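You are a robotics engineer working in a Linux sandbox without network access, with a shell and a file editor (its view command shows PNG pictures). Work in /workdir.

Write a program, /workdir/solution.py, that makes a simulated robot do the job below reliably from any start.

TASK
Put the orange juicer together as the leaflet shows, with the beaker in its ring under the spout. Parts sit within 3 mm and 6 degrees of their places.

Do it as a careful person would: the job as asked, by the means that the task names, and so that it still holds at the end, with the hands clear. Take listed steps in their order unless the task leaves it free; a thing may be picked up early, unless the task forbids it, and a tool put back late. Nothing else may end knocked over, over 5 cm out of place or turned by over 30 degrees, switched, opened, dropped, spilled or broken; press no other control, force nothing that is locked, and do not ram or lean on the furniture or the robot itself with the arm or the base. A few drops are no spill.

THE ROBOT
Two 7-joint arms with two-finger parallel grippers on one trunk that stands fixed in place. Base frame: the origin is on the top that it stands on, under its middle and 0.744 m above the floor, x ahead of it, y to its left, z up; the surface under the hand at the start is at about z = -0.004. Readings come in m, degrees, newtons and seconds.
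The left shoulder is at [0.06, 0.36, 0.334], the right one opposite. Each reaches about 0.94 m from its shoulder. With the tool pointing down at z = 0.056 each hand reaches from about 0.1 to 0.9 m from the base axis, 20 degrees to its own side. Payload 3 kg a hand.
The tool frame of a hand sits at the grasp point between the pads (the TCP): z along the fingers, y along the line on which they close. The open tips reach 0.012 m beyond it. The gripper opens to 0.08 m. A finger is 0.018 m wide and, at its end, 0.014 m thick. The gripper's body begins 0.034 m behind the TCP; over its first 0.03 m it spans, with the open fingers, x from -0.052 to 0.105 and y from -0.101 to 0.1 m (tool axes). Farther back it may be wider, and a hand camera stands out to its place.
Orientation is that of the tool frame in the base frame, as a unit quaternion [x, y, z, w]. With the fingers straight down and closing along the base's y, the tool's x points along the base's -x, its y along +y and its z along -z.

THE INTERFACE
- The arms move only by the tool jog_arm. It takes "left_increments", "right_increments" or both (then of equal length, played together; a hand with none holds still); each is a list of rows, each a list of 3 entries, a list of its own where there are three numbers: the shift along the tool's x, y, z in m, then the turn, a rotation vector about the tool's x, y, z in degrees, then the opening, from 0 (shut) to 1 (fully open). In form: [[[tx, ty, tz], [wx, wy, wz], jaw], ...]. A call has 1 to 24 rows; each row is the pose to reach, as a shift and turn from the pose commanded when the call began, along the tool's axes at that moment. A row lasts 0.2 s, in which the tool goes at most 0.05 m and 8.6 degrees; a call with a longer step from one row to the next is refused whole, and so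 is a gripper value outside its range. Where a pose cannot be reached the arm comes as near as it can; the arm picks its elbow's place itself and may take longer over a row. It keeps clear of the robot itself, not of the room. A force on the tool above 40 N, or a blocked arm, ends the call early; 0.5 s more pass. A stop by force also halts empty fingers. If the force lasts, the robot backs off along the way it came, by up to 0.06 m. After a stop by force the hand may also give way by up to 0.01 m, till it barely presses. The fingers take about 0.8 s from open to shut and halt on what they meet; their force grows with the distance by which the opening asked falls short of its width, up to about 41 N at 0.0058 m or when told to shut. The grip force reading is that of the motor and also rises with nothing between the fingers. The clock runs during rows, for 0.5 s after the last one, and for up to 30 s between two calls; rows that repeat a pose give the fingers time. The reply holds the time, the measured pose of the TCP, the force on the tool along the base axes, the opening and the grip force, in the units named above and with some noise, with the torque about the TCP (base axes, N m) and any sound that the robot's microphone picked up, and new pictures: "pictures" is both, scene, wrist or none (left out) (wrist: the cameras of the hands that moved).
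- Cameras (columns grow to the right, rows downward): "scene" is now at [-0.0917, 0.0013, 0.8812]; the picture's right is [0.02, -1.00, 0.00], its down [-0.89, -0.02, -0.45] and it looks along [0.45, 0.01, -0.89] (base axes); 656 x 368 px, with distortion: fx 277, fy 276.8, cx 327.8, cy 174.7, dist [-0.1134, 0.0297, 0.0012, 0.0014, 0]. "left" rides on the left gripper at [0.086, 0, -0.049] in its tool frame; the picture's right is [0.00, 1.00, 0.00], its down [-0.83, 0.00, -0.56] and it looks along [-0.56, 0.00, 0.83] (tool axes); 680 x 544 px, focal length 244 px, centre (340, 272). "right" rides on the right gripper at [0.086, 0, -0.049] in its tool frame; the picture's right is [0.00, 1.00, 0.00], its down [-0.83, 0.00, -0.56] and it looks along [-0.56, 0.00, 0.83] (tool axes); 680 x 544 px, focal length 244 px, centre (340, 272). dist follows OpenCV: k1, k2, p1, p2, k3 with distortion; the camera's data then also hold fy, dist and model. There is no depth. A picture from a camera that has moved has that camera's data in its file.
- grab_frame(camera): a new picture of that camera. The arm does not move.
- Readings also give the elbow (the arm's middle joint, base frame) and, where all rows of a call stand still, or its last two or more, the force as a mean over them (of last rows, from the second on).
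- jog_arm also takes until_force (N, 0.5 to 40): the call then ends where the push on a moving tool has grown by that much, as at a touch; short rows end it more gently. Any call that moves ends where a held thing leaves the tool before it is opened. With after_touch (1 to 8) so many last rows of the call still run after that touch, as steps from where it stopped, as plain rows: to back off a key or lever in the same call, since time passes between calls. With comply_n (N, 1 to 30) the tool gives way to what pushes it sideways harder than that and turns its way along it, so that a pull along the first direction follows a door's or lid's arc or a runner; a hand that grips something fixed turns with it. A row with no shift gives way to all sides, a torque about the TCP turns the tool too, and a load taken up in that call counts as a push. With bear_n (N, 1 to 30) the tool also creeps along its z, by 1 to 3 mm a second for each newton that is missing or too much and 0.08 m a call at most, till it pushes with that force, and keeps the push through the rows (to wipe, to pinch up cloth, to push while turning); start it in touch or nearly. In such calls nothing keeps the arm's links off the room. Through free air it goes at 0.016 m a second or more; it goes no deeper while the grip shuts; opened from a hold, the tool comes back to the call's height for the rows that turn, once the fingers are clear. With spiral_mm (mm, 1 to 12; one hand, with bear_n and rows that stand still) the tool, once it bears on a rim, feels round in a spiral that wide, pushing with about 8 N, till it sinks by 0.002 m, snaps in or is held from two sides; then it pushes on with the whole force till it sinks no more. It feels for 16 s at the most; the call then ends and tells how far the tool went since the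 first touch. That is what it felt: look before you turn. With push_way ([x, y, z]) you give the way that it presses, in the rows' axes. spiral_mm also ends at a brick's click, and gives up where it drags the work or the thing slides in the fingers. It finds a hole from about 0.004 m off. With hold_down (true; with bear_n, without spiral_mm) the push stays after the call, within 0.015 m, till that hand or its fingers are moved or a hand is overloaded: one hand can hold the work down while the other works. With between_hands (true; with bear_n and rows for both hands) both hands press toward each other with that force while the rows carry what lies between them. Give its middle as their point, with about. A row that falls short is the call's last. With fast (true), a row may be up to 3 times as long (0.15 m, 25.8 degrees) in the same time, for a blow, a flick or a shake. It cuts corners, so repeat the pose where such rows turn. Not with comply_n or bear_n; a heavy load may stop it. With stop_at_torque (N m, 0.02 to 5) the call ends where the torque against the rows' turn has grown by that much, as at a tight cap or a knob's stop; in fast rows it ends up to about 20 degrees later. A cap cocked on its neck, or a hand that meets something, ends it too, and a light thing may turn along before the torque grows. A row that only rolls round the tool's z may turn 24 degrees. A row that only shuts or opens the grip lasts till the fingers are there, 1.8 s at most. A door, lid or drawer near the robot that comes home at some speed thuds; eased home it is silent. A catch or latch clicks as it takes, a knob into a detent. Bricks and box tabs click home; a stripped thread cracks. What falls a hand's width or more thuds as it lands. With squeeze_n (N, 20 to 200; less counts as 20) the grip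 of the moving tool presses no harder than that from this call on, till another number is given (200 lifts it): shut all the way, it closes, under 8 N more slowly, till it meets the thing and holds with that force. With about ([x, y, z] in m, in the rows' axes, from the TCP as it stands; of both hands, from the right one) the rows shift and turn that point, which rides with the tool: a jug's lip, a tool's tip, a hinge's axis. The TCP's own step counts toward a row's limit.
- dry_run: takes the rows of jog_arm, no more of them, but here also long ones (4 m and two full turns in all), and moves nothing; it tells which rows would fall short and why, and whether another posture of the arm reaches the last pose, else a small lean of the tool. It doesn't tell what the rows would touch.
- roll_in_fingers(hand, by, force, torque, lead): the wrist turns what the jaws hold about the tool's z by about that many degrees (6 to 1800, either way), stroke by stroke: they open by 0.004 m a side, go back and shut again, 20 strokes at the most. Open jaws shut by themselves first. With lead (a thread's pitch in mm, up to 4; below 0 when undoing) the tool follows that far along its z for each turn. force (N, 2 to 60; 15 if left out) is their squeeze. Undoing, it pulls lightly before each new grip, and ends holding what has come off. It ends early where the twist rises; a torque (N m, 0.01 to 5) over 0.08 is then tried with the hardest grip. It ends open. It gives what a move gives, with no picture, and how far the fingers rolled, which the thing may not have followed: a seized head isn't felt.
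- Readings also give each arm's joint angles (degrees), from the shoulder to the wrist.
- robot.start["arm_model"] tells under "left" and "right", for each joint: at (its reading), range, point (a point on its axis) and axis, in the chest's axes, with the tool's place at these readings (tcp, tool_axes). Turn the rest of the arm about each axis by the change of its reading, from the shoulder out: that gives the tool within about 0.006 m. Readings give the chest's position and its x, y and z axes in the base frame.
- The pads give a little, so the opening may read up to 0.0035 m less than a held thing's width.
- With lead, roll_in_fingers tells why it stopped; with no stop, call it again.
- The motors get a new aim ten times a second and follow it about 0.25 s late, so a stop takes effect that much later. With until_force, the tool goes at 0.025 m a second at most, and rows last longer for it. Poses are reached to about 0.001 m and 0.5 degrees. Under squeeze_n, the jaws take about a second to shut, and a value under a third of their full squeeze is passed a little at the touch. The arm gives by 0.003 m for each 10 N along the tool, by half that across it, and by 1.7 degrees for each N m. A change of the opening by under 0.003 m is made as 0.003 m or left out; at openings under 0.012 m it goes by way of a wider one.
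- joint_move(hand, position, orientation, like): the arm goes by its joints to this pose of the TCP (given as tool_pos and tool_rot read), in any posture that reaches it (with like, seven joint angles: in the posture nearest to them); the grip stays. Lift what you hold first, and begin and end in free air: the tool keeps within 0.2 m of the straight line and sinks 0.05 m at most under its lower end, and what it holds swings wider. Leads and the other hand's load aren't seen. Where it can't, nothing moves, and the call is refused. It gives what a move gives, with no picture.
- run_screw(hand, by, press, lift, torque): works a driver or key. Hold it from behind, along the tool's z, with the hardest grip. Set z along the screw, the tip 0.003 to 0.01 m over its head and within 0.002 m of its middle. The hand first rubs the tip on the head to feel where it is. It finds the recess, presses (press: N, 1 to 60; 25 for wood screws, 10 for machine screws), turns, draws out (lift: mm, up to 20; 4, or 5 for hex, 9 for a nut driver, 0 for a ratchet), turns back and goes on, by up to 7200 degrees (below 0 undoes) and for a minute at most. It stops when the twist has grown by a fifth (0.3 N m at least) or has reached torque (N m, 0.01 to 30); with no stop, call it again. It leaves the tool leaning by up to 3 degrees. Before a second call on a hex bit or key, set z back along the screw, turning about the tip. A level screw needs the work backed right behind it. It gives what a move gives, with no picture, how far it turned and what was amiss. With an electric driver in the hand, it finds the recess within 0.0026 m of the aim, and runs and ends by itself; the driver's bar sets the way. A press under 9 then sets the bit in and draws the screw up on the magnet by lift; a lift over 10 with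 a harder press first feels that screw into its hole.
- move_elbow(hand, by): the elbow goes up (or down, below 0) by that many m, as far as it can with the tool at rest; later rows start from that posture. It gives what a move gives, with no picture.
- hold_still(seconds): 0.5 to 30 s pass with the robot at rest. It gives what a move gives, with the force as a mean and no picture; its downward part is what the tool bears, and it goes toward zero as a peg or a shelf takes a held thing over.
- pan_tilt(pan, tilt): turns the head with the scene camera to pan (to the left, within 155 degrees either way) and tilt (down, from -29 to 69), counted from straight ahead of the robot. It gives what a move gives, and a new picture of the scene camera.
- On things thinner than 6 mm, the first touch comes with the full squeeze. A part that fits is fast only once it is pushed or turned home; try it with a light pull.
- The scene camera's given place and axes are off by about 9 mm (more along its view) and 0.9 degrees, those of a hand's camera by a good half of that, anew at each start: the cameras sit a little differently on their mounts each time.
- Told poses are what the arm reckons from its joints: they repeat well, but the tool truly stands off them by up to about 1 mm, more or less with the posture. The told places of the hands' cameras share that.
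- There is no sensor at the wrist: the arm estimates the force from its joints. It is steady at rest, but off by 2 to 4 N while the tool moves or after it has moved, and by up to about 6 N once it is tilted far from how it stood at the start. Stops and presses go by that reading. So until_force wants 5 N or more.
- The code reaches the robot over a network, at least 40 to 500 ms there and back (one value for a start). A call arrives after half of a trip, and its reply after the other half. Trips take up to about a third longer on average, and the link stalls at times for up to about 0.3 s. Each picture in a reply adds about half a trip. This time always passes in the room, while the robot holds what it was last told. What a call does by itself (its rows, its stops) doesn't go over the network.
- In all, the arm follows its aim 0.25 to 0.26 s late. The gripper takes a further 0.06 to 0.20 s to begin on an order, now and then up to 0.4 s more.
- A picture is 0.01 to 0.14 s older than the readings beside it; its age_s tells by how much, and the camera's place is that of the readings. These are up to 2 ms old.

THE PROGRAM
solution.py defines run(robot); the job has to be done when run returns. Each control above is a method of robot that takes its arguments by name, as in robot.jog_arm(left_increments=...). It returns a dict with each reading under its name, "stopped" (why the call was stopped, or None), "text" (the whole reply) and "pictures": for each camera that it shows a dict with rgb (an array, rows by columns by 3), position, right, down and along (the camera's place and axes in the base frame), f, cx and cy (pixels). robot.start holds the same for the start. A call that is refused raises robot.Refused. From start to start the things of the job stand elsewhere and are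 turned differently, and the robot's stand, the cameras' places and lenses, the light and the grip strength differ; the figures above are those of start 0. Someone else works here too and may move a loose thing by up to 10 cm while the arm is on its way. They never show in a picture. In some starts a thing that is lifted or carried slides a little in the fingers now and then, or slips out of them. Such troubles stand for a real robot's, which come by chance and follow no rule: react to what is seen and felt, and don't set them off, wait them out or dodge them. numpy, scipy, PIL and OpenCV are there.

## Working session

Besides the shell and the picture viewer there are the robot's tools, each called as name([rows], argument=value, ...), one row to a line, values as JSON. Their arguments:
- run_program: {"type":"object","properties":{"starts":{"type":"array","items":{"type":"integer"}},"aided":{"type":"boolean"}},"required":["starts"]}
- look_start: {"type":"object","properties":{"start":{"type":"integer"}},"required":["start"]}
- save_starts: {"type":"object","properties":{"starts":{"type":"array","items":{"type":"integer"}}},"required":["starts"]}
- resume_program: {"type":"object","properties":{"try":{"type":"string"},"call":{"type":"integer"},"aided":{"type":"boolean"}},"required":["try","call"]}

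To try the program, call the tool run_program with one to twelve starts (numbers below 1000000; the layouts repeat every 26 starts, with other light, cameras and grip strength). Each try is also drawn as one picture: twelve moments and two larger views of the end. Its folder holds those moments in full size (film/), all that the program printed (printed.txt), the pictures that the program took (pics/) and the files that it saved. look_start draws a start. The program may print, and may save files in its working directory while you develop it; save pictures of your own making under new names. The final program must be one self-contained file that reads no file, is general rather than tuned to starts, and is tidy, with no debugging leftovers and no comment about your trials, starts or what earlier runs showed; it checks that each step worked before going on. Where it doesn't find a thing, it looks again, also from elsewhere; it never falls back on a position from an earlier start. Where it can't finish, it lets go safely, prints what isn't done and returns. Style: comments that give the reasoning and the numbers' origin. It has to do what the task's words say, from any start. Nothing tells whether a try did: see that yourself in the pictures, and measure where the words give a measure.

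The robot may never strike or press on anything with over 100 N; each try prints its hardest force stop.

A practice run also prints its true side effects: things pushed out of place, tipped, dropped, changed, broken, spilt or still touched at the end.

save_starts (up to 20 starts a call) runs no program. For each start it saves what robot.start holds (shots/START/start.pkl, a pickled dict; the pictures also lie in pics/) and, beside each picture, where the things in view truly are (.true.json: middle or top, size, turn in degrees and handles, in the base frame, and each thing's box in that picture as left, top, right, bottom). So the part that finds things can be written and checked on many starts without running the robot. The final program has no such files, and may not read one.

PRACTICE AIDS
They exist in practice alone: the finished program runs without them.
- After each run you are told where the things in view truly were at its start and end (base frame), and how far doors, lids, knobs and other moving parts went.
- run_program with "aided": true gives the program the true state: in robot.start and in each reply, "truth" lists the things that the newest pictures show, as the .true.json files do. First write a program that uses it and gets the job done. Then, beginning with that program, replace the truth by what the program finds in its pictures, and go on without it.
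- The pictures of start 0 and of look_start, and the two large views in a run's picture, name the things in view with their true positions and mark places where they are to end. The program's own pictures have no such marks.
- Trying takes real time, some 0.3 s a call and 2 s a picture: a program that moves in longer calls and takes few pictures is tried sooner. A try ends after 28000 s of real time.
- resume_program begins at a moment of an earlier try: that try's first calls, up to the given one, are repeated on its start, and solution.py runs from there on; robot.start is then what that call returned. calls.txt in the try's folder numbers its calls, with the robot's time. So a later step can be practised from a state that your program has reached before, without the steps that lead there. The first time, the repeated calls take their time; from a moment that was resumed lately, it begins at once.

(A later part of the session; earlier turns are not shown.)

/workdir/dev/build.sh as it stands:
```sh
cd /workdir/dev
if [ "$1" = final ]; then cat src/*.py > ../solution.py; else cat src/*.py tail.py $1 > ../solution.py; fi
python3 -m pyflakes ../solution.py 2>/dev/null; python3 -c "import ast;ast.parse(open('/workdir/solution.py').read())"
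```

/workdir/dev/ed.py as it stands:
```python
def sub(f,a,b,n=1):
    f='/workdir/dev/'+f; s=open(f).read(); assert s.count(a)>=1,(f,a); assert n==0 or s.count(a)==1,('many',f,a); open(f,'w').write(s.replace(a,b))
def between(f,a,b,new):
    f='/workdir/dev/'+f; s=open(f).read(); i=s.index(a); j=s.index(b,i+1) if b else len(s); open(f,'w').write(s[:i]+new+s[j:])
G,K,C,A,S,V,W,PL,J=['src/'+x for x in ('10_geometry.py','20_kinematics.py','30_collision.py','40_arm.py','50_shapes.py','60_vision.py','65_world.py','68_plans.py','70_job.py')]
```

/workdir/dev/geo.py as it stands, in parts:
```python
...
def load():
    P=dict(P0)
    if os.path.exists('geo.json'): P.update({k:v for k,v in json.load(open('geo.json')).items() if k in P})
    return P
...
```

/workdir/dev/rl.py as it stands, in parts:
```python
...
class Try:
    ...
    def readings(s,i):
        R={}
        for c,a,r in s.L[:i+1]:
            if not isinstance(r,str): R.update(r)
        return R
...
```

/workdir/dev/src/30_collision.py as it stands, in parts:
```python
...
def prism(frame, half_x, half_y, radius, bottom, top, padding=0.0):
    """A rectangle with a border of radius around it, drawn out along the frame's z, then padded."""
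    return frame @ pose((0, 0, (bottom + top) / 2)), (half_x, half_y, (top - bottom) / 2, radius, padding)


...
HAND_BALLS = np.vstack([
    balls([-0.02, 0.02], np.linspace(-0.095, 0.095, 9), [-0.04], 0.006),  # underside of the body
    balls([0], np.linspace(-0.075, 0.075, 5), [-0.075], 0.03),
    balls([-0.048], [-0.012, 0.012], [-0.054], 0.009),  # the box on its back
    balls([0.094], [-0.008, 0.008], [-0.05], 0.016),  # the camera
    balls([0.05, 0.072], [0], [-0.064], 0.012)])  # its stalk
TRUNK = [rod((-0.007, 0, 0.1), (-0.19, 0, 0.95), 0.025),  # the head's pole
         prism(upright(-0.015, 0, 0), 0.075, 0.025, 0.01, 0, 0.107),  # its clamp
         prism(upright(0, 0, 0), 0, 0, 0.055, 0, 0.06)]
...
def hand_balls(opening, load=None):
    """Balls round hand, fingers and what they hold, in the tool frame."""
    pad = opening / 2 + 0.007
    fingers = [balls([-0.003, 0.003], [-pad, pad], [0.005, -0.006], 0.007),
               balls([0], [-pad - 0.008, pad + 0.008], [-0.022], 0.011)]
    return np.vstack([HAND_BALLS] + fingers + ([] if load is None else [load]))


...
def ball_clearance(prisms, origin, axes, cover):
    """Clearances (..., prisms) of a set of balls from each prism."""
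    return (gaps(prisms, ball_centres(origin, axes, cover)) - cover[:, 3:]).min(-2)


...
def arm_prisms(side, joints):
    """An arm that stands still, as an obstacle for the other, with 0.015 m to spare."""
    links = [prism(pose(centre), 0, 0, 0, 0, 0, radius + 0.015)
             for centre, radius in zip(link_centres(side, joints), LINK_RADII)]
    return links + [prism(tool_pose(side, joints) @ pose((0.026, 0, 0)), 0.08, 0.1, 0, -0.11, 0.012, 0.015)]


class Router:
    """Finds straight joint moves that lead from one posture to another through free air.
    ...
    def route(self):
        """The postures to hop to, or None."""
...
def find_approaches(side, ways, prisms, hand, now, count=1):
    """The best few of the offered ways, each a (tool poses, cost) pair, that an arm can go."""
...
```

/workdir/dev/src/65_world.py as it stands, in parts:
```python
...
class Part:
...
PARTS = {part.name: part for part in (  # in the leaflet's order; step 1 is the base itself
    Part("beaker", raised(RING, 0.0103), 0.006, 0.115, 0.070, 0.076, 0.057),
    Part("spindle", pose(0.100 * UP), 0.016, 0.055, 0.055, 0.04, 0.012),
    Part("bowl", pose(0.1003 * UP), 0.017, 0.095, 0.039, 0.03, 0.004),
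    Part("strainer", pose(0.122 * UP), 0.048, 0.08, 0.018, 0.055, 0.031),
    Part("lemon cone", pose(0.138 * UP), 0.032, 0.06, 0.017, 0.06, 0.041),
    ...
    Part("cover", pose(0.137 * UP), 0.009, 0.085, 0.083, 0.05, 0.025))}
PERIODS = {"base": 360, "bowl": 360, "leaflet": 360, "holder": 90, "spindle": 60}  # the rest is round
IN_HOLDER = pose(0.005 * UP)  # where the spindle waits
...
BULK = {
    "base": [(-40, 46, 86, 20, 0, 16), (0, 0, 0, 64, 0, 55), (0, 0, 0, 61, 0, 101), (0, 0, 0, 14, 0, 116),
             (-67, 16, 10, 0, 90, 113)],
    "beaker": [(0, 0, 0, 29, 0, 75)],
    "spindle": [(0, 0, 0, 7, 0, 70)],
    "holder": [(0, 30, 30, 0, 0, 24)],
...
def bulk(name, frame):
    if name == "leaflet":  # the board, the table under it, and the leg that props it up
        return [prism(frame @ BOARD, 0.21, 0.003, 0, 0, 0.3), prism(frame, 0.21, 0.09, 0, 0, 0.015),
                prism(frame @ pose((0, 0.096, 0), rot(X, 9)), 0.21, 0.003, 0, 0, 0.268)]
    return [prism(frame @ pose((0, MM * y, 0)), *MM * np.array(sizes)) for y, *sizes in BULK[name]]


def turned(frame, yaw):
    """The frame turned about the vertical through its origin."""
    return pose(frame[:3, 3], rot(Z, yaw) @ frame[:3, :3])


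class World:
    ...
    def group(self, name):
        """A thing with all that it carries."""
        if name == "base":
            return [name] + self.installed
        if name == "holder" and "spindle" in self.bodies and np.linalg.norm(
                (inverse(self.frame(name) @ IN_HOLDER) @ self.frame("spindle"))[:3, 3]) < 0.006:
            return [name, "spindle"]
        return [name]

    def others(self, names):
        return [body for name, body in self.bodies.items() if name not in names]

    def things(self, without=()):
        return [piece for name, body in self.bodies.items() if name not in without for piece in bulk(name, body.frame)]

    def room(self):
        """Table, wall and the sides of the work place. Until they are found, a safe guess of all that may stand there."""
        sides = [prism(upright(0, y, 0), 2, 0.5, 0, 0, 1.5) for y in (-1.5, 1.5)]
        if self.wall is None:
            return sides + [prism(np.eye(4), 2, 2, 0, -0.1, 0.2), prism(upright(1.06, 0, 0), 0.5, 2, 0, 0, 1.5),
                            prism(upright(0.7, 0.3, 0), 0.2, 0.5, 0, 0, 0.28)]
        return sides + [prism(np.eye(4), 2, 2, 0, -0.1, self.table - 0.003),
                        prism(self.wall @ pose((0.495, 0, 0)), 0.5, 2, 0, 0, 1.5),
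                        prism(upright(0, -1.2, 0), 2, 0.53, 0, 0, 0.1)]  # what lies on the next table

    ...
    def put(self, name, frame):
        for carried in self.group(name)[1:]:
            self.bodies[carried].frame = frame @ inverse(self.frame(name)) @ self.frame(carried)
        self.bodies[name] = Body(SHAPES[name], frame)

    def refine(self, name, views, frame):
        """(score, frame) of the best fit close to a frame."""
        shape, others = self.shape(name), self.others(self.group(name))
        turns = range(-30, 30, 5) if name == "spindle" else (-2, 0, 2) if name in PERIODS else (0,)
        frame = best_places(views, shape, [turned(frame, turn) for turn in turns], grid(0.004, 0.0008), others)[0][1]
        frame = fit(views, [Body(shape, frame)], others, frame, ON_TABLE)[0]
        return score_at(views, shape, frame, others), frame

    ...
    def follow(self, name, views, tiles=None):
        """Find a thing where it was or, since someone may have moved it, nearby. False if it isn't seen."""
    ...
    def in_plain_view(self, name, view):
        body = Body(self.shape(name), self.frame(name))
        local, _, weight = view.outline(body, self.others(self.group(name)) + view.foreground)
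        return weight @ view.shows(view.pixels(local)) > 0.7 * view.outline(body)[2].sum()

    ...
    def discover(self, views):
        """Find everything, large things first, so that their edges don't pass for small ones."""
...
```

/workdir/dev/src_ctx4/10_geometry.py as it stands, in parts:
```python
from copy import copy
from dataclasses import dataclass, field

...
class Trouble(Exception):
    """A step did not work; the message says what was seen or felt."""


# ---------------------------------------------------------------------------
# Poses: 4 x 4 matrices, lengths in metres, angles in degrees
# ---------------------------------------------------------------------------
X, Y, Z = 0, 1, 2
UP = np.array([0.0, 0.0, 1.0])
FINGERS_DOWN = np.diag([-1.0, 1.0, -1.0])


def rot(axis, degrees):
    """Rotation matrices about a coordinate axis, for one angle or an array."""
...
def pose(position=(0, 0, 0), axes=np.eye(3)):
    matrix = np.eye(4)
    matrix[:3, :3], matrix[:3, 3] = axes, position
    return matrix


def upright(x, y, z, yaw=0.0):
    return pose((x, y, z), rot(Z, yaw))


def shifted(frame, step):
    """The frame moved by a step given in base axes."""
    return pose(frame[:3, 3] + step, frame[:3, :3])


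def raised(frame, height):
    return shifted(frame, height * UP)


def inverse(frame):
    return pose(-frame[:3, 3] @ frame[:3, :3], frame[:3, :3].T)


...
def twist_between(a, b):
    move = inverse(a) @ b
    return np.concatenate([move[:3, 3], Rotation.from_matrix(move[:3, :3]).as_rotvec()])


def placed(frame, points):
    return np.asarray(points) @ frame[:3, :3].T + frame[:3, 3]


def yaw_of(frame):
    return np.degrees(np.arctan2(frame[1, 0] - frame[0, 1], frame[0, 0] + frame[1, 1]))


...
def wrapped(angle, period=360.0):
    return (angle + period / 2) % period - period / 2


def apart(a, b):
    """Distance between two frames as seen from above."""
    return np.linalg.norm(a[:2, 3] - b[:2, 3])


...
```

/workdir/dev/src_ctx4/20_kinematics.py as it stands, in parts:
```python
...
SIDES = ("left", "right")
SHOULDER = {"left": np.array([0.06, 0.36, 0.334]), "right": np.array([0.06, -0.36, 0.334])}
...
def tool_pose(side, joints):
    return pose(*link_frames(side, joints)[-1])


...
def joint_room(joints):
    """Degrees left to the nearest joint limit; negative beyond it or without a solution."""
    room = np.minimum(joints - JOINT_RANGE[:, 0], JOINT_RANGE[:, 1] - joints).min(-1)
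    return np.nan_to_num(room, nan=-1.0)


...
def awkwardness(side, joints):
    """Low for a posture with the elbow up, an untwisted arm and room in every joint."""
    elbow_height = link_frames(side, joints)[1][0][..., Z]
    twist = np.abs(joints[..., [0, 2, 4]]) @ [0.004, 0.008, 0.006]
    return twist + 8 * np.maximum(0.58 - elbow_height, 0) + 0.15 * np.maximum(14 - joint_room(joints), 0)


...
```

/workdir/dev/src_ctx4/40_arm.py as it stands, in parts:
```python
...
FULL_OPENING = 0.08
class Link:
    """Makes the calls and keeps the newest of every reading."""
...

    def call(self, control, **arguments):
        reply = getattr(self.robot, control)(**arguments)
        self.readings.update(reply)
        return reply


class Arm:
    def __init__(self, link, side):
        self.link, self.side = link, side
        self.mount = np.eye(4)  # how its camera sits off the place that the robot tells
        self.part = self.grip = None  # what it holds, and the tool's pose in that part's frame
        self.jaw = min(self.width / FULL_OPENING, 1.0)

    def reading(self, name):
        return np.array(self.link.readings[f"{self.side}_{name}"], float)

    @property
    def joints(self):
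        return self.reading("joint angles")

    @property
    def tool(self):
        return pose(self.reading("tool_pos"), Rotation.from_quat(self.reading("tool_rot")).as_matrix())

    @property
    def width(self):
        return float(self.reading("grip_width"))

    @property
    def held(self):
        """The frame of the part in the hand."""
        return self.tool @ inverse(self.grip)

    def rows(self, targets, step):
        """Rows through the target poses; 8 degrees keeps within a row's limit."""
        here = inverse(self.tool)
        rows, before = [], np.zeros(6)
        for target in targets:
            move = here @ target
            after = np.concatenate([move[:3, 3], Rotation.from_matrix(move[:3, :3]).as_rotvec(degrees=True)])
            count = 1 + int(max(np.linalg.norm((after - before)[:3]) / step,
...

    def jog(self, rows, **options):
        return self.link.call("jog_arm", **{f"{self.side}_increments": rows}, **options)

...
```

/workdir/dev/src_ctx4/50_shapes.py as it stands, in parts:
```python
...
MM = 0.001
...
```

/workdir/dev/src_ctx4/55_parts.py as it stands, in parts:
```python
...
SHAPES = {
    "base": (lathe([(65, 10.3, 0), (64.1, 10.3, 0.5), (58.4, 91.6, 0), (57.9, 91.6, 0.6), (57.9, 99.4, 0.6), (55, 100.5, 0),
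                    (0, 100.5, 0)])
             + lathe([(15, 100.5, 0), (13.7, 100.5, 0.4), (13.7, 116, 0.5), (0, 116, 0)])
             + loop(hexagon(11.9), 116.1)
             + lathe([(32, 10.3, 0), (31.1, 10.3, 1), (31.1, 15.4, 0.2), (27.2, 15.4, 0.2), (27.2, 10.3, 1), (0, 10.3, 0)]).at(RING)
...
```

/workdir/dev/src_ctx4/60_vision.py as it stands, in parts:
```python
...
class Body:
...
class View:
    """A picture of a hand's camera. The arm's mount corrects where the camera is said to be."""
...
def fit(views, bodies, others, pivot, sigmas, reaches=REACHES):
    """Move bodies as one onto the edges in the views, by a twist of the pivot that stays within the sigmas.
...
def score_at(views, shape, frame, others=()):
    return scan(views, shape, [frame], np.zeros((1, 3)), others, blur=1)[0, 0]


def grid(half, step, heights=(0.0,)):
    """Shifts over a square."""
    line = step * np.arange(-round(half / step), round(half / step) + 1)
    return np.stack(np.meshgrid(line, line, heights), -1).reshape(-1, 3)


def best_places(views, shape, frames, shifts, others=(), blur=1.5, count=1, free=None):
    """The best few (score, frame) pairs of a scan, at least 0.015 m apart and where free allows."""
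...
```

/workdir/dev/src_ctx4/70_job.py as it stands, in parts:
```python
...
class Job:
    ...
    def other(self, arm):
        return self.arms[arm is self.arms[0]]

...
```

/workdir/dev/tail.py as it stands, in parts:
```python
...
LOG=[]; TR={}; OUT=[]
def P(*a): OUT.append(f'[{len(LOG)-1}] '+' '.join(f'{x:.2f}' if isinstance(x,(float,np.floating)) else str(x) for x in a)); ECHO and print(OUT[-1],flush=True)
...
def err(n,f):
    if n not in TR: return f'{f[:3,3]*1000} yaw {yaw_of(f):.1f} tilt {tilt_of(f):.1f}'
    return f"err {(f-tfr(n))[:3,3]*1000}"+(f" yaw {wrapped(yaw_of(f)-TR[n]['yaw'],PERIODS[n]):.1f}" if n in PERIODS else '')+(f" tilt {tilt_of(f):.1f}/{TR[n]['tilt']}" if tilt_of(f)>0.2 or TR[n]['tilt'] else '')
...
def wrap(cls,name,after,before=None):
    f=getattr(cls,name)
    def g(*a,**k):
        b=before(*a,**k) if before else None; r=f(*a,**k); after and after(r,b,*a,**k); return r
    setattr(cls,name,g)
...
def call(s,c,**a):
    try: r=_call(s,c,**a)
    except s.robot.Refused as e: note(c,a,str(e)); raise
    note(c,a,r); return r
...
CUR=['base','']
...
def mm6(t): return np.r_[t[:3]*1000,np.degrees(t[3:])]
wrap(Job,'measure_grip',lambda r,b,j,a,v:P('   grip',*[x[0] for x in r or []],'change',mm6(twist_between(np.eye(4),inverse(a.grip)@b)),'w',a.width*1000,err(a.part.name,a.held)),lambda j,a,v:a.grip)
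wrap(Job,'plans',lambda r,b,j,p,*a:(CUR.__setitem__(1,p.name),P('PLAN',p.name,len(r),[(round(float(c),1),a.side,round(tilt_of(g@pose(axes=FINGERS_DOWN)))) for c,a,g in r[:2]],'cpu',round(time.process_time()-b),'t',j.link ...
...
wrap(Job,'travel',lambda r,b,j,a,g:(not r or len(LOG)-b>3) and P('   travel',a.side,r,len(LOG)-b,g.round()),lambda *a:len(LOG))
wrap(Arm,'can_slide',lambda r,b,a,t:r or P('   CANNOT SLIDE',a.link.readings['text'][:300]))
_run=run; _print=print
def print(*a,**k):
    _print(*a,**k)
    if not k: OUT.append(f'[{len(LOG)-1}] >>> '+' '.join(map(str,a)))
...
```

```bash
cd /workdir/dev; python3 - <<'E'
from ed import *
# ---- arm
sub(G,'''felt."""
''','''felt."""


class Slip(Trouble):
    """A part has left the hand, at about the given frame."""

    def __init__(self, name, frame):
        super().__init__(f"the {name} slipped out of the fingers")
        self.name, self.frame = name, frame
''')
sub(K,"    return twist + 8 * np.maximum(0.58 - elbow_height, 0) + 0.15 * np.maximum(14 - joint_room(joints), 0)",
"    return (twist + 8 * np.maximum(0.58 - elbow_height, 0) + 0.04 * np.maximum(5 - joints[..., 5], 0)\n            + 0.15 * np.maximum(14 - joint_room(joints), 0))")
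between(A,"    def jog(self","",'''    def call(self, control, **arguments):
        """Make a call, and check that what the hand holds is still there."""
        reply = self.link.call(control, **arguments)
        if "left the tool" in (reply.get("stopped") or ""):  # the jaws take a moment to show whether it is gone
            self.link.call("hold_still", seconds=1.5)
            reply = {**reply, "stopped": None}
        if self.part and self.width < 0.4 * self.part.width:
            slip, self.part = Slip(self.part.name, self.held), None
            raise slip
        return reply

    def jog(self, rows, **options):
        return self.call("jog_arm", **{f"{self.side}_increments": rows}, **options)["stopped"]

    def stay(self, rows, **options):
        return self.jog([[[0, 0, 0], [0, 0, 0], self.jaw]] * rows, **options)

    def is_at(self, tool, within=0.003):
        """Whether the tool has this pose; a degree counts as a millimetre."""
        miss = twist_between(self.tool, tool)
        return max(np.linalg.norm(miss[:3]), 0.001 * np.degrees(np.linalg.norm(miss[3:]))) < within

    def slide(self, target, step=0.02, **options):
        """Go straight to a pose and settle there; returns why the call was stopped, if it was."""
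        for _ in range(3):
            rows = self.rows([target], step)
            stopped = self.jog((rows + rows[-1:])[:24], **options)
            if stopped or self.is_at(target):
                break
        return stopped

    def can_slide(self, targets):
        reply = self.link.call("dry_run", **{f"{self.side}_increments": self.rows(targets, 0.03)[:24]})
        return "fall short" not in reply["text"]

    def set_jaws(self, opening, **options):
        self.jaw = float(np.clip(opening / FULL_OPENING, 0, 1))
        self.stay(2, **options)

    def hop(self, joints):
        """One joint move; False if the robot refuses it."""
        tool = tool_pose(self.side, joints)
        try:
            stopped = self.call("joint_move", hand=self.side, position=tool[:3, 3].tolist(), like=joints.tolist(),
                                orientation=Rotation.from_matrix(tool[:3, :3]).as_quat().tolist())["stopped"]
        except self.link.robot.Refused:
            return False
        if stopped:
            raise Trouble(f"the {self.side} arm was stopped: {stopped}")
        return True


''')
# ---- world
sub(W,'''PERIODS = {''','''BASE = Part("base", np.eye(4), 0, 0, 0.1145, 0.05, 0.027)  # taken by its boss, should it stand in the way
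PERIODS = {''')
sub(W,'''    def others(self, names):''','''    def carrier(self, name):
        """The thing by which another is best found."""
        return "holder" if name in self.group("holder") else name

    def stacked_at(self, frame):
        """The parts that the fingers reach into or over at a place."""
        return [name for name in PARTS if name in self.bodies and apart(self.frame(name), frame) < 0.01]

    def others(self, names):''')
sub(W,'''if name == "holder" and "spindle" in self.bodies and''','''if name == "holder" and {name, "spindle"} <= set(self.bodies) and''')
E
cat > src/68_plans.py <<'E'
# ---------------------------------------------------------------------------
# Grips, and the ways to a part and to its seat. Costs are in points; an easy way has about one.
# ---------------------------------------------------------------------------
HOVER = 0.07  # from this height over a grip, the camera sees the part and all within 0.1 m of it
BOWL_WALL = 0.0665  # radius of the middle of the wall
# Turns, one after the other, by which a keyed part feels for its fit. The steps are smaller than the
# play; the lemon cone's hexagonal hole can't be seen, so its steps cover all 60 degrees.
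FEELING_TURNS = {"lemon cone": (8, 8, 8, 6, -38, -8, -8), "spindle": (5, -10, 15, -20), "bowl": (2.5, -5, 7.5, -10)}


def downward(yaw, pitch=0.0):
    return rot(Z, yaw) @ FINGERS_DOWN @ rot(Y, pitch)


def grips(part, pitch):
    """Tool poses in the part's frame. The bowl is too wide for the jaws, so they take its wall, away from the spout."""
    corner = np.abs(rot(Y, pitch)[Z]) @ (0.009, 0, 0.012)  # how far a finger tip reaches below the TCP
    height = part.grip + corner - 0.012
    if part.name == "bowl":
        return [upright(0, 0, 0, bearing) @ pose((0, BOWL_WALL, height), downward(flip, pitch))
                for bearing in range(-135, 136, 15) for flip in (0, 180)]
    if part is BASE:  # the jaws close along its plate, whose weight would else swing it in them
        return [pose(height * UP, downward(flip + turn, pitch)) for turn in range(-60, 61, 10) for flip in (0, 180)]
    return [pose(height * UP, downward(90, pitch))]


def alike(part, frame):
    """Frames in which the part fills the same room."""
    return [frame @ upright(0, 0, 0, turn) for turn in range(0, 360, PERIODS.get(part.name, 5))]


def ways_to_pick(part, frame, grip):
    """The spout tells the bowl's yaw, so it should point to the camera's side, where the wall doesn't hide it."""
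    cost = 0.5 * (1 + grip[Y, X]) * (part.name == "bowl") + abs(grip[Y, X]) * (part is BASE)
    return [([raised(same @ grip, HOVER), same @ grip], cost) for same in alike(part, frame)]


def way_in(part, seat):
    """From the seat to the place over it. The beaker comes from outside, since the fork all but touches its rim."""
    return part.lift * UP - 0.012 * seat[:3, Y] * (part.name == "beaker")


def ways_to_seat(part, seat, grip):
    """The ring tells the base's yaw, so it should lie on the camera's side, where the part doesn't hide it."""
    tools = [same @ grip for same in alike(part, seat)]
    return [([shifted(tool, way_in(part, seat)), tool], 0.3 * (1 + tool[:3, X] @ seat[:3, Y])) for tool in tools]


def load_balls(part, grip):
    """Balls round a held part, in the tool frame."""
    points = SHAPES[part.name].edges["point"]
    points = points[np.unique((points / 0.02).round(), axis=0, return_index=True)[1]]
    return np.c_[placed(inverse(grip), points), np.full(len(points), 0.005)]


def swept_balls(part, grip):
    """Balls round the room that the hand needs to turn a part in its seat and to let go."""
    hand, turns = hand_balls(part.opening), np.cumsum((0,) + FEELING_TURNS.get(part.name, ()))
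    return np.vstack([np.c_[placed(inverse(grip) @ upright(0, 0, 0, turn) @ grip, hand[:, :3]), hand[:, 3]]
                      for turn in {turns.min(), 0, turns.max()}])


def palm_fits(tool, prisms):
    """Whether the hand's body stays off the parts that its fingers reach into; their bulk is a little generous."""
    return ball_clearance(prisms, tool[:3, 3], tool[:3, :3], HAND_BALLS).min() > 0


E
cat > src/70_mover.py <<'E'
# ---------------------------------------------------------------------------
# Getting about and looking
# ---------------------------------------------------------------------------
PARK = np.array([-130.0, -8, 0, 132, 0, 56, 0])  # the hand hangs beside the table, out of the other arm's way
CARRY_HEIGHT = 0.13  # clears the base, the tallest thing that someone may move into the way
SURVEY_HEIGHT = 0.31  # clears the finished juicer and the leaflet
MOVED = 0.008  # a thing that is this far from where it was last seen has been moved


class Mover(Arm):
    """An arm that gets about without touching anything, and looks at things."""

    def __init__(self, link, side, world):
        super().__init__(link, side)
        self.world, self.other = world, None
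        self.rng = np.random.default_rng(0)

    def obstacles(self, without=(), parked=False):
        return (TRUNK + arm_prisms(self.other.side, PARK if parked else self.other.joints)
                + self.world.room() + self.world.things(without))

    @property
    def balls(self):
        return hand_balls(self.width, self.part and load_balls(self.part, self.grip))

    def advance(self, joints):
        """Go toward a posture; True on arrival.

        The robot refuses some clear joint moves: long ones with a load, and those that begin or
        end close to its body. Then the arm goes part of the way, by a short jog if need be.
        """
        start, tool = self.joints, tool_pose(self.side, joints)
        if not any(self.hop(start + share * (joints - start)) for share in (1, 0.6, 0.3)):
            share = 1 / max(1, np.abs(joints - start).max() / 20, np.linalg.norm((tool - self.tool)[:3, 3]) / 0.06)
            self.slide(tool_pose(self.side, start + share * (joints - start)), until_force=15)
        return self.is_at(tool, 0.006) and np.abs(self.joints - joints).max() < 15

    def travel(self, goal):
        """Go to a posture through free air, with a new route whenever the arm ends up elsewhere than planned."""
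        for _ in range(10):
            start = self.joints
            hops = Router(self.side, start, goal, self.obstacles(), self.balls, CARRY_HEIGHT, 60, self.rng).route()
            if hops is None or all(map(self.advance, hops)) or np.abs(self.joints - start).max() < 1:
                break
        return self.is_at(tool_pose(self.side, goal), 0.006)

    def go(self, ways, without=(), hand=None):
        """Go to the beginning of the best of some ways that the robot agrees to; False if there is none."""
        hand = self.balls if hand is None else hand
        return any(self.travel(approach.joints) and (len(approach.tools) == 1 or self.can_slide(approach.tools[1:]))
                   for approach in find_approaches(self.side, ways, self.obstacles(without), hand, self.joints, count=4))

    def move(self, tool, **options):
        """A straight move that has to arrive."""
        stopped = self.slide(tool, **options)
        if not self.is_at(tool):
            raise Trouble(f"the {self.side} hand did not arrive: {stopped or 'out of reach'}")

    def rise(self, height):
        self.slide(raised(self.tool, height))

    def park(self):
        if not self.is_at(tool_pose(self.side, PARK), 0.02) and not self.travel(PARK):
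            raise Trouble(f"the {self.side} arm finds no way to the side")

    def look(self):
        """A picture is a little older than its readings, so the arm comes to rest first."""
        self.call("hold_still", seconds=0.5)
        view = View(self, self.call("grab_frame", camera=self.side)["pictures"][self.side])
        if self.part:
            self.measure_grip(view)
            view.foreground.append(Body(SHAPES[self.part.name], self.held))
        return view

    def measure_grip(self, view):
        """Between flat pads a part can slide along them and swing about the line of closing, and little else."""
        shape, tool = SHAPES[self.part.name], self.tool
        swings = [tool @ pose(axes=rot(Y, angle)) @ inverse(self.grip) for angle in range(-16, 17, 2)]
        slides = grid(0.012, 0.001)[:, [0, 2, 1]]
        slides = slides[np.abs(slides[:, X]) < 0.0045] @ tool[:3, :3].T
        loose = self.part.name == "bowl"
        sigmas = np.array([0.0015, 0.0004, 0.0007, *np.radians([0.5 + 1.5 * loose, 1.5, 0.5 + loose])])
        sigmas *= 0.15 if self.part.name == "spindle" else 1
        fits = []
        for trust, frame in ((1.25, self.held), (1, best_places([view], shape, swings, slides, blur=2)[0][1])):
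            body = Body(shape, frame)
            fit([view], [body], (), tool, sigmas)
            fits.append((trust * score_at([view], shape, body.frame), body.frame))
        self.grip = inverse(max(fits, key=lambda pair: pair[0])[1]) @ tool
        return fits

    def look_round(self, x, y):
        """Views of a place from four sides. The hand's own place varies too, or the calibration couldn't tell its yaw."""
        views, sign = [], np.sign(SHOULDER[self.side][Y])
        for yaw, back in ((90, -0.05), (0, 0.0), (-90, 0.05), (180, 0.0)):
            axes = downward(sign * yaw, 10)
            ways = [([pose((x, y, SURVEY_HEIGHT) + back * axes[:, X] * (1, 1, 0) + shift, axes)], 30 * np.linalg.norm(shift))
                    for shift in grid(0.12, 0.06, (0, 0.06))]
            if self.go(ways):
                views.append(self.look())
        return views

    def has_stayed(self, name, views):
        """Look at a thing once more, and add the picture to the views. False if it has been moved."""
        world, view = self.world, self.look()
        before, carrier = world.frame(name), world.carrier(name)
        for neighbour in list(world.bodies):
            if (neighbour not in world.installed + [carrier, "leaflet", "spindle"]
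                    and apart(world.frame(neighbour), before) < 0.25 and world.in_plain_view(neighbour, view)):
                world.follow(neighbour, [view])
        if not world.follow(carrier, [view]):
            self.rise(0.05)
            around = self.look_round(*before[:2, 3])
            if not (around and world.follow(carrier, around)):
                raise Trouble(f"the {name} is not where it was")
            return False
        if apart(world.frame(name), before) > MOVED:
            return False
        views.append(view)
        for thing in dict.fromkeys((carrier, name)):
            world.put(thing, world.refine(thing, views, world.frame(thing))[1])
        return True


E
cat > src/75_fitter.py <<'E'
# ---------------------------------------------------------------------------
# Picking parts up and fitting them
# ---------------------------------------------------------------------------
SQUEEZE = 40  # N; all parts are rigid
TOUCH = 7  # N; the force reading is off by up to 4 N in motion
PRESS = 12  # N; the parts are loose fits
SEATED = 0.002  # a part that misses its seat stays at least 0.003 m too high


class Fitter(Mover):
    """An arm that handles the parts."""

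    def cost_to_pick(self, part, grip):
        frame = self.world.frame(part.name)
        if not palm_fits(grip, bulk(part.name, np.eye(4))):
            return np.inf
        found = find_approaches(self.side, ways_to_pick(part, frame, grip),
                                self.obstacles([part.name] + self.world.stacked_at(frame), parked=True),
                                hand_balls(part.opening), PARK)
        return found[0].cost if found else np.inf

    def cost_to_fit(self, part, grip):
        seat = self.world.seat(part.name)
        below = self.world.stacked_at(seat)
        if "bowl" in below and part.name != "bowl" and not palm_fits(seat @ grip, bulk("bowl", self.world.frame("bowl"))[:1]):
            return np.inf
        found = find_approaches(self.side, ways_to_seat(part, seat, grip), self.obstacles([part.name] + below, parked=True),
                                swept_balls(part, grip), PARK)
        return found[0].cost if found else np.inf

    def facing(self, part, frame, grip):
        """Of the frames in which the part fills the same room, the one that takes the least turn of the hand."""
        turn = yaw_of(inverse(frame) @ self.tool @ inverse(grip))
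        return frame @ upright(0, 0, 0, turn - (wrapped(turn, PERIODS[part.name]) if part.name in PERIODS else 0))

    def pick(self, part, grip):
        """Take a part. False if it turned out to be elsewhere, which calls for a new plan."""
        world, name, views = self.world, part.name, []
        frame = world.frame(name)
        self.set_jaws(part.opening)
        if not self.go(ways_to_pick(part, frame, grip), [name] + world.stacked_at(frame)):
            raise Trouble(f"the {self.side} hand can't get to the {name}")
        clear = MM * max(row[-1] for row in BULK[name]) - part.grip + 0.02
        for height in (clear, 0, 0):
            if not self.has_stayed(name, views):
                self.rise(0.05 * bool(views))
                return False
            self.move(raised(self.facing(part, world.frame(name), grip) @ grip, height), until_force=10)
        frame = self.facing(part, world.frame(name), grip)
        self.set_jaws(0, squeeze_n=SQUEEZE)
        if abs(self.width - part.width) > 0.0012 + 0.04 * part.width:
            width = self.width
            self.set_jaws(part.opening)
            raise Trouble(f"the jaws shut to {width:.4f} m on the {name}")
        del world.bodies[name]
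        slack = placed(inverse(frame @ grip), self.tool[:3, 3]) * (1, 0, 1)  # the jaws centre the part between them
        self.part, self.grip = part, grip @ pose(slack)
        self.move(raised(self.tool, HOVER))
        self.look()
        return True

    def bring(self):
        """Carry the part to just over its seat, steering by pictures of both."""
        world, part = self.world, self.part
        for _ in range(4):
            seat = world.seat(part.name)
            if not self.go(ways_to_seat(part, seat, self.grip), world.stacked_at(seat), swept_balls(part, self.grip)):
                raise Trouble(f"the {self.side} hand can't bring the {part.name} to its seat")
            views = []
            for gap in (0.012, 0.003):
                if not self.has_stayed("base", views):
                    self.rise(part.lift * bool(views))
                    break
                seat = world.seat(part.name)
                aside = way_in(part, seat) * (1, 1, 0) * (gap - 0.003) / 0.04
                self.move(shifted(self.facing(part, seat, self.grip) @ self.grip, aside + (part.entry + gap) * UP),
                          until_force=10)
            else:
                return
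        raise Trouble("the base doesn't stay in its place")

    @property
    def height(self):
        """How far the held part is over its seat."""
        return self.held[Z, 3] - self.world.seat(self.part.name)[Z, 3]

    def lower(self, depth):
        self.slide(raised(self.tool, -depth - 0.008), step=0.01, until_force=TOUCH)

    def press(self, **options):
        self.stay(10, bear_n=PRESS, push_way=(-UP @ self.tool[:3, :3]).tolist(), **options)

    def insert(self):
        part = self.part
        for turn in (0,) + FEELING_TURNS.get(part.name, ()):
            if turn:
                self.rise(0.003)
                self.slide(turned(self.held, turn) @ self.grip, stop_at_torque=0.4)
            self.lower(self.height)
            if self.height > SEATED and not (part.name == "lemon cone" and 0.024 < self.height < 0.0302):
                self.press(spiral_mm=3)
                self.lower(self.height)
            if self.height < SEATED:
                return self.press()
        raise Trouble(f"the {part.name} stays {self.height:.3f} m over its seat")

    def release(self, frame):
        part, self.part = self.part, None
        self.world.put(part.name, frame)
        self.set_jaws(part.opening)
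        self.rise(HOVER)

    def fit_in(self):
        world, part = self.world, self.part
        for tries_left in (2, 1, 0):
            self.bring()
            try:
                self.insert()
                break
            except Trouble as trouble:
                if self.part:
                    self.rise(part.lift - self.height)
                if not (self.part and tries_left):
                    raise
                print(f"Trying again: {trouble}.")
        self.release(self.facing(part, world.seat(part.name), self.grip))
        world.installed.append(part.name)
        self.has_stayed("base", [])

    def set_down(self):
        """Stand the held part on a roomy spot, by preference in the middle, where both hands reach."""
        world, footprint = self.world, load_balls(self.part, np.eye(4))
        middle = np.array([0.33, 0, world.table])
        frames = np.array([upright(*middle + shift, yaw_of(self.held) + turn)
                           for shift in grid(0.3, 0.03) for turn in range(0, 360, 30)])
        near = world.things() + TRUNK + [world.wall_prism()]
        room = ball_clearance(near, frames[:, :3, 3], frames[:, :3, :3], footprint).min(1)
        cost = 10 * np.linalg.norm(frames[:, :3, 3] - middle, axis=1) - 50 * np.minimum(room, 0.1)
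        ways = [([raised(frames[k] @ self.grip, height) for height in (HOVER, 0.012)], cost[k])
                for k in np.argsort(cost)[:200] if room[k] > 0.01]
        if not self.go(ways):
            raise Trouble(f"there is no room to put the {self.part.name} down")
        self.lower(self.held[Z, 3] - world.table)
        self.release(upright(*self.held[:2, 3], world.table, yaw_of(self.held)))


E
git mv 2>/dev/null; rm src/70_job.py; cat > src/80_job.py <<'E'
# ---------------------------------------------------------------------------
# The job
# ---------------------------------------------------------------------------
SURVEYS = (((0.37, 0.13),), ((0.27, 0.06), (0.36, 0.32)), ((0.33, 0.0), (0.25, 0.2), (0.3, 0.45)))  # for the left hand
ATTEMPTS = 10
DETOUR = 5  # points for putting a part down and taking it again
CRAMPED = 12  # points at which hand or arm has only a few millimetres to spare


@dataclass
class Plan:
    cost: float
    arm: Fitter = None
    grip: np.ndarray = None
    direct: bool = False  # whether that grip also serves at the seat


class Job:
    def __init__(self, robot):
        self.link, self.world = Link(robot), World()
        self.arms = left, right = [Fitter(self.link, side, self.world) for side in SIDES]
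        left.other, right.other = right, left

    def survey(self, places):
        """Each hand in turn looks its half of the table over."""
        views = []
        for arm in self.arms:
            arm.other.park()
            arm.set_jaws(FULL_OPENING)
            for x, y in places:
                views += arm.look_round(x, y * np.sign(SHOULDER[arm.side][Y]))
        if not views:
            raise Trouble("the hands can't get over the table")
        return views

    def begin(self):
        """Draw the hands back from the wall, which isn't found yet, and look the table over."""
        for arm in self.arms:
            arm.hop(np.array([arm.joints[0], -28, 0, 146, 0, 62, arm.joints[6]]))
        for places in SURVEYS:
            try:
                return self.world.discover(self.survey(places))
            except Trouble as trouble:
                print(f"Looking again: {trouble}.")
        raise Trouble("not everything was found")

    def plan(self, part, failed=()):
        """The best hand and grip for a part. The hand leans only as far as it has to, and shuns what has failed."""
        direct = detour = Plan(np.inf)
        least_to_fit = 0 if part is BASE else np.inf
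        for lean in range(0, 91, 5):
            for arm in self.arms:
                for grip in (grip for pitch in {lean, -lean} for grip in grips(part, pitch)):
                    extra = lean / 12 + 0.5 * bool(lean) + sum(
                        3 * np.exp(-2 * np.linalg.norm(twist_between(grip, plan.grip))) for plan in failed if plan.arm is arm)
                    to_pick = arm.cost_to_pick(part, grip)
                    to_fit = np.inf if part is BASE else arm.cost_to_fit(part, grip)
                    least_to_fit = min(least_to_fit, to_fit + extra + DETOUR)
                    if to_pick + to_fit + extra < direct.cost:
                        direct = Plan(to_pick + to_fit + extra, arm, grip, True)
                    if to_pick + extra < detour.cost:
                        detour = Plan(to_pick + extra, arm, grip)
            best = min(direct, replace(detour, cost=detour.cost + least_to_fit), key=lambda plan: plan.cost)
            if best.cost < 3.5 + lean / 7:
                break
        return best

    def is_cramped(self):
        """Think the whole job through: does the base stand where a hand will have no room?"""
        world = self.world
        kept, costs = dict(world.bodies), []
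        for part in PARTS.values():
            costs.append(self.plan(part).cost)
            world.bodies[part.name] = Body(SHAPES[part.name], world.seat(part.name))
        world.bodies = kept
        return max(costs) > CRAMPED

    def find_fallen(self, arm, slip):
        world = self.world
        arm.set_jaws(FULL_OPENING)
        views = arm.look_round(*slip.frame[:2, 3])
        world.put(slip.name, upright(*slip.frame[:2, 3], world.table, yaw_of(slip.frame)))
        if not world.follow(slip.name, views):
            raise Trouble(f"the {slip.name} is lost")

    def handle(self, part):
        """Fit a part into its seat, or stand the base on a roomier spot."""
        failed = []
        for _ in range(ATTEMPTS):
            plan = self.plan(part, failed)
            arm = plan.arm
            if plan.cost == np.inf:
                raise Trouble(f"no hand reaches the {part.name} and its seat")
            try:
                arm.other.park()
                if not arm.pick(part, plan.grip):
                    continue
                if plan.direct:
                    return arm.fit_in()
                arm.set_down()
                if part is BASE:
                    return None
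                failed = []
            except Slip as slip:
                print(f"Trying again: {slip}.")
                arm.rise(0.1)
                self.find_fallen(arm, slip)
            except Trouble as trouble:
                print(f"Trying again: {trouble}.")
                failed.append(plan)
                arm.rise(0.05)
                if arm.part:
                    arm.set_down()
        raise Trouble(f"the {part.name} did not go in")


def run(robot):
    job = Job(robot)
    try:
        job.begin()
        if job.is_cramped():
            job.handle(BASE)
        for part in PARTS.values():
            job.handle(part)
        for arm in job.arms:
            arm.park()
        print("The juicer is put together.")
    except Trouble as trouble:
        print(f"Not done: {trouble}.")
E
python3 - <<'E'
from ed import *
sub('ed.py',"G,K,C,A,S,V,W,PL,J=","G,K,C,A,S,V,W,PL,M,F,J=")
sub('ed.py',"'70_job.py'","'70_mover.py','75_fitter.py','80_job.py'")
sub(G,"dataclass, field","dataclass, field, replace")
sub(W,'''                        prism(self.wall @ pose((0.495, 0, 0)), 0.5, 2, 0, 0, 1.5),
''','''                        self.wall_prism(),
''')
sub(W,'''    def room(self):''','''    def wall_prism(self):
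        return prism(self.wall @ pose((0.495, 0, 0)), 0.5, 2, 0, 0, 1.5)

    def room(self):''')
between('tail.py',"wrap(Job,'measure_grip'","wrap(Arm,'can_slide'",'''wrap(Mover,'measure_grip',lambda r,b,a,v:P('   grip',*[x[0] for x in r or []],'change',mm6(twist_between(np.eye(4),inverse(a.grip)@b)),'w',a.width*1000,err(a.part.name,a.held)),lambda a,v:a.grip)
wrap(Job,'plan',lambda r,b,j,p,*a:(CUR.__setitem__(1,p.name),P('PLAN',p.name,r.cost,r.arm and (r.arm.side,round(np.degrees(np.arcsin(r.grip[2,0]))),r.direct),'cpu',round(time.process_time()-b),'t',j.link.readings['time'])),lambda *a:time.process_time())
wrap(Fitter,'lower',lambda r,b,a,d:a.part and a.part is not BASE and P('   lower',(a.held-a.world.seat(a.part.name))[:3,3]*1000,'F',a.reading('force')))
wrap(Mover,'travel',lambda r,b,a,g:(not r or len(LOG)-b>3) and P('   travel',a.side,r,len(LOG)-b,g.round()),lambda *a:len(LOG))
''')
E
cat > e3.py <<'E'
def _run(robot):
    j=Job(robot); j.begin(); w=j.world
    print('cramped',j.is_cramped())
    p=j.plan(BASE); a=p.arm; a.other.park()
    while not a.pick(BASE,p.grip): p=j.plan(BASE); a=p.arm; a.other.park()
    print('weight',robot.hold_still(seconds=1)[a.side+'_force'],a.width,err('base',a.held)); a.set_down(); a.has_stayed('base',[]); print(err('base',w.frame('base')))
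    part=PARTS['spindle']; p=j.plan(part); a=p.arm; a.other.park(); a.set_jaws(0.04)
    a.go(ways_to_pick(part,w.frame('spindle'),p.grip),['spindle']); v=[]
    for h in (0.04,0,0): a.has_stayed('spindle',v); a.move(raised(a.facing(part,w.frame('spindle'),p.grip)@p.grip,h),until_force=10)
    rel=lambda:(a.look(),round(wrapped(yaw_of(a.tool@inverse(p.grip))-TR['spindle']['yaw'],60)),TR['spindle']['tilt'],a.width)[1:]
    for t in (0,10,-15,20,-25,28,-29):
        a.slide(turned(a.tool,t)); b=rel(); a.set_jaws(0,squeeze_n=40); w0=a.width; print(t,b,w0,rel()); a.set_jaws(0.03)
    a.rise(0.1)
E
sh build.sh e3.py
```

```text
(no output)
```

run_program(starts=[8,25], aided=true)

```text
start 8: the program ran to its end; ended at 227 s after 134 calls; force stops 0; side effects: none; picture: runs/022_start8/film.png
truly, at the start (base frame, m): juicer base middle [0.544, 0.014, 0.05], turned 89.0 degrees; juice beaker middle [0.188, -0.04, 0.03], turned -32.0 degrees; drive spindle middle [0.254, 0.089, 0.032], turned -122.0 degrees; juicer bowl middle [0.309, 0.391, 0.015], turned 118.0 degrees; pulp strainer middle [0.057, -0.191, 0.0], turned 175.0 degrees; lemon cone middle [0.258, 0.189, 0.014], turned -178.0 degrees; orange cone middle [0.404, -0.288, 0.019], turned -5.0 degrees; dust cover middle [0.389, -0.161, 0.036], turned -89.0 degrees; leaflet middle [0.616, 0.308, 0.125], turned -96.0 degrees; spindle holder middle [0.254, 0.089, 0.004], turned -122.0 degrees
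truly, at the end (base frame, m): juicer base middle [0.423, 0.009, 0.05], turned 59.0 degrees; juice beaker middle [0.188, -0.04, 0.03], turned -32.0 degrees; drive spindle middle [0.254, 0.089, 0.032], turned -132.0 degrees; juicer bowl middle [0.309, 0.391, 0.015], turned 118.0 degrees; pulp strainer middle [0.057, -0.191, 0.0], turned 175.0 degrees; lemon cone middle [0.258, 0.189, 0.014], turned -178.0 degrees; orange cone middle [0.404, -0.288, 0.019], turned -5.0 degrees; dust cover middle [0.389, -0.161, 0.036], turned -89.0 degrees; spindle holder middle [0.254, 0.089, 0.004], turned -122.0 degrees; leaflet middle [0.616, 0.308, 0.125], turned -96.0 degrees
cramped True
weight [-0.7, 0.0, -23.4] 0.0276 err [0.3 0.5 1.3] yaw -0.1 tilt 0.6/0
err [1.1 0.5 0.3] yaw -0.0
0 (1, 0, 0.0401) 0.0118 (0, 0, 0.0118)
10 (10, 0, 0.0298) 0.0127 (9, 0, 0.0125)
-15 (-7, 0, 0.0295) 0.0118 (0, 0, 0.0118)
20 (20, 0, 0.0298) 0.0132 (19, 0, 0.0132)
-25 (-6, 0, 0.0302) 0.0118 (0, 1, 0.0118)
28 (28, 0, 0.0298) 0.0137 (28, 0, 0.0137)
-29 (-1, 0, 0.0295) 0.0118 (0, 0, 0.0118)

start 25: the program ran to its end; ended at 121 s after 50 calls; force stops 0; side effects: none; picture: runs/022_start25/film.png
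truly, at the start (base frame, m): juicer base middle [0.21, 0.095, 0.05], turned 91.0 degrees; juice beaker middle [0.339, -0.146, 0.029], turned 57.0 degrees; drive spindle middle [0.343, 0.258, 0.032], turned -101.0 degrees; juicer bowl middle [0.309, 0.438, 0.014], turned -63.0 degrees; pulp strainer middle [0.304, -0.297, 0.0], turned 18.0 degrees; lemon cone middle [0.152, 0.254, 0.013], turned -53.0 degrees; orange cone middle [0.461, -0.088, 0.019], turned -149.0 degrees; dust cover middle [0.491, -0.328, 0.036], turned -176.0 degrees; leaflet middle [0.627, 0.369, 0.125], turned -95.0 degrees; spindle holder middle [0.343, 0.258, 0.004], turned -101.0 degrees
truly, at the end (base frame, m): juicer base middle [0.211, 0.096, 0.05], turned 91.0 degrees; juice beaker middle [0.339, -0.146, 0.029], turned 57.0 degrees; drive spindle middle [0.343, 0.258, 0.032], turned -101.0 degrees; juicer bowl middle [0.309, 0.438, 0.014], turned -63.0 degrees; pulp strainer middle [0.304, -0.297, 0.0], turned 18.0 degrees; lemon cone middle [0.152, 0.254, 0.013], turned -53.0 degrees; orange cone middle [0.461, -0.088, 0.019], turned -149.0 degrees; dust cover middle [0.491, -0.328, 0.036], turned -176.0 degrees; spindle holder middle [0.343, 0.258, 0.004], turned -101.0 degrees
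cramped True
Traceback (most recent call last):
  File "solution.py", line 1723, in run
    try: _run(robot)
         ~~~~^^^^^^^
  File "solution.py", line 1731, in _run
    while not a.pick(BASE,p.grip): p=j.plan(BASE); a=p.arm; a.other.park()
              ~~~~~~^^^^^^^^^^^^^
  File "solution.py", line 1453, in pick
    self.move(raised(self.tool, HOVER))
    ~~~~~~~~~^^^^^^^^^^^^^^^^^^^^^^^^^^
  File "solution.py", line 1326, in move
    stopped = self.slide(tool, **options)
  File "solution.py", line 547, in slide
    stopped = self.jog((rows + rows[-1:])[:24], **options)
  File "solution.py", line 533, in jog
    return self.call("jog_arm", **{f"{self.side}_increments": rows}, **options)["stopped"]
           ~~~~~~~~~^^^^^^^^^^^^^^^^^^^^^^^^^^^^^^^^^^^^^^^^^^^^^^^^^^^^^^^^^^^
  File "solution.py", line 529, in call
    raise slip
<run_path>.Slip: the base slipped out of the fingers
```

```bash
cd /workdir/dev; cat calls.py; tail -n 22 ../runs/022_start25/dev.txt | head -5 | cut -c1-200; python3 calls.py 022_start25 45 51 right base | cut -c1-220;  python3 calls.py 022_start25 45 51 left base | cut -c1-220; grep -E "PLAN|grip|lower" ../runs/022_start8/dev.txt ../runs/022_start25/dev.txt -h | cut -c1-200; python3 - <<'E'
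import pickle,glob
for d in sorted(glob.glob('../runs/019*')+glob.glob('../runs/022*')):
    L=pickle.load(open(d+'/log.pkl','rb')); print(d[-2:],max(max(r.get('left_grasp_force',0),r.get('right_grasp_force',0)) for c,a,r in L if not isinstance(r,str)),end='; ')
E
```

```text
import sys,pickle,numpy as np
from replay import folder
L=pickle.load(open(folder(sys.argv[1])+'/log.pkl','rb')); sd=sys.argv[4]; nm=sys.argv[5] if len(sys.argv)>5 else '@'
for i in range(int(sys.argv[2]),int(sys.argv[3])+1):
    c,a,r=L[i]
    if isinstance(r,str): print(i,c,np.round(a.get('position',0),3),np.round(a.get('like',0)),r); continue
    t=[(x['centre'],x['yaw'],x['tilt']) for x in r.get('truth',[]) if nm in x['name']]
    print(i,c,{k:(len(v) if 'incr' in k else v) for k,v in a.items() if k not in('position','orientation','like','hand','camera','seconds')},*[r.get(k) for k in ('time',sd+'_tool_pos',sd+'_grip_width',sd+'_force')+((sd+'_joint angles',) if nm=='q' else ()) if k in r],*t,(r.get('stopped') or '')[:70], r['text'][:400] if c=='dry_run' else '')
[50] >>> Traceback (most recent call last):
  File "solution.py", line 1723, in run
    try: _run(robot)
         ~~~~^^^^^^^
  File "solution.py", line 1731, in _run
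45 hold_still {} 112.9 [0.1696, 0.0945, 0.107] 0.05 [-0.7, -0.4, 2.5] ([0.21, 0.095, 0.05], 91.0, 0)  
46 grab_frame {} ([0.21, 0.095, 0.05], 91.0, 0)  
47 jog_arm {'right_increments': 2, 'until_force': 10} 114.8 [0.1695, 0.0943, 0.1059] 0.05 [-0.8, -0.6, 3.6] ([0.21, 0.095, 0.05], 91.0, 0)  
48 jog_arm {'right_increments': 2, 'squeeze_n': 40} 116.5 [0.1699, 0.0943, 0.106] 0.0275 [0.7, -0.5, 4.4] ([0.21, 0.095, 0.05], 91.0, 0)  
49 jog_arm {'right_increments': 5} 118.2 [0.1694, 0.0935, 0.1728] 0.0 [-1.3, 0.7, -1.6] ([0.211, 0.096, 0.05], 91.0, 0) stopped in row 4 (right hand): the held thing left the tool; the comma 
50 hold_still {} 120.6 [0.1694, 0.0935, 0.1727] 0.0 [-0.8, 0.3, -0.8] ([0.211, 0.096, 0.05], 91.0, 0)  
45 hold_still {} 112.9 [-0.255, 0.7356, 0.3052] 0.0799 [-1.1, -0.6, 0.1] ([0.21, 0.095, 0.05], 91.0, 0)  
46 grab_frame {} ([0.21, 0.095, 0.05], 91.0, 0)  
47 jog_arm {'right_increments': 2, 'until_force': 10} 114.8 [-0.255, 0.7356, 0.3052] 0.0799 [-1.3, -0.6, 0.1] ([0.21, 0.095, 0.05], 91.0, 0)  
48 jog_arm {'right_increments': 2, 'squeeze_n': 40} 116.5 [-0.255, 0.7356, 0.3052] 0.0799 [-1.3, -0.6, 0.2] ([0.21, 0.095, 0.05], 91.0, 0)  
49 jog_arm {'right_increments': 5} 118.2 [-0.255, 0.7356, 0.3052] 0.0799 [-1.3, -0.6, 0.2] ([0.211, 0.096, 0.05], 91.0, 0) stopped in row 4 (right hand): the held thing left the tool; the comma 
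50 hold_still {} 120.6 [-0.255, 0.7356, 0.3052] 0.0799 [-1.2, -0.6, 0.2] ([0.211, 0.096, 0.05], 91.0, 0)  
[35] PLAN beaker inf None cpu 7 t 57.80
[35] PLAN spindle 1.19 ('right', 0, True) cpu 0 t 57.80
[35] PLAN bowl 2.30 ('right', 0, True) cpu 1 t 57.80
[35] PLAN strainer 3.62 ('left', -5, True) cpu 1 t 57.80
[35] PLAN lemon cone 2.09 ('right', 0, True) cpu 1 t 57.80
[35] PLAN orange cone 2.84 ('right', 0, True) cpu 0 t 57.80
[35] PLAN cover 1.34 ('left', 0, True) cpu 1 t 57.80
[35] PLAN base 0.49 ('left', 0, False) cpu 0 t 57.80
[57]    grip 0.93 0.75 change [-0.1  0.   3.1  0.2 -0.3 -0.4] w 27.60 err [0.3 0.5 1.3] yaw -0.1 tilt 0.6/0
[64] PLAN spindle 1.24 ('right', 0, True) cpu 0 t 137.30
[35] PLAN beaker 3.21 ('right', 0, True) cpu 1 t 65.80
[35] PLAN spindle 2.01 ('right', 0, True) cpu 0 t 65.80
[35] PLAN bowl 3.64 ('right', 0, True) cpu 4 t 65.80
[35] PLAN strainer 2.96 ('right', 0, True) cpu 1 t 65.80
[35] PLAN lemon cone inf None cpu 6 t 65.80
[35] PLAN orange cone 1.55 ('right', 0, True) cpu 0 t 65.80
[35] PLAN cover 0.95 ('right', 0, True) cpu 1 t 65.80
[35] PLAN base 0.62 ('right', 0, False) cpu 0 t 65.80
    while not a.pick(BASE,p.grip): p=j.plan(BASE); a=p.arm; a.other.park()
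53 40.8; 54 35.5; 55 26.1; 56 31.9; 57 39.7; 58 43.6; 59 39.5; 60 26.4; 61 26.6; 62 31.5; 63 41.5; 64 28.7; 25 38.0; t8 39.3; Traceback (most recent call last):
  File "/workdir/dev/calls.py", line 5, in <module>
    c,a,r=L[i]
          ~^^^
IndexError: list index out of range
Traceback (most recent call last):
  File "/workdir/dev/calls.py", line 5, in <module>
    c,a,r=L[i]
          ~^^^
IndexError: list index out of range
```

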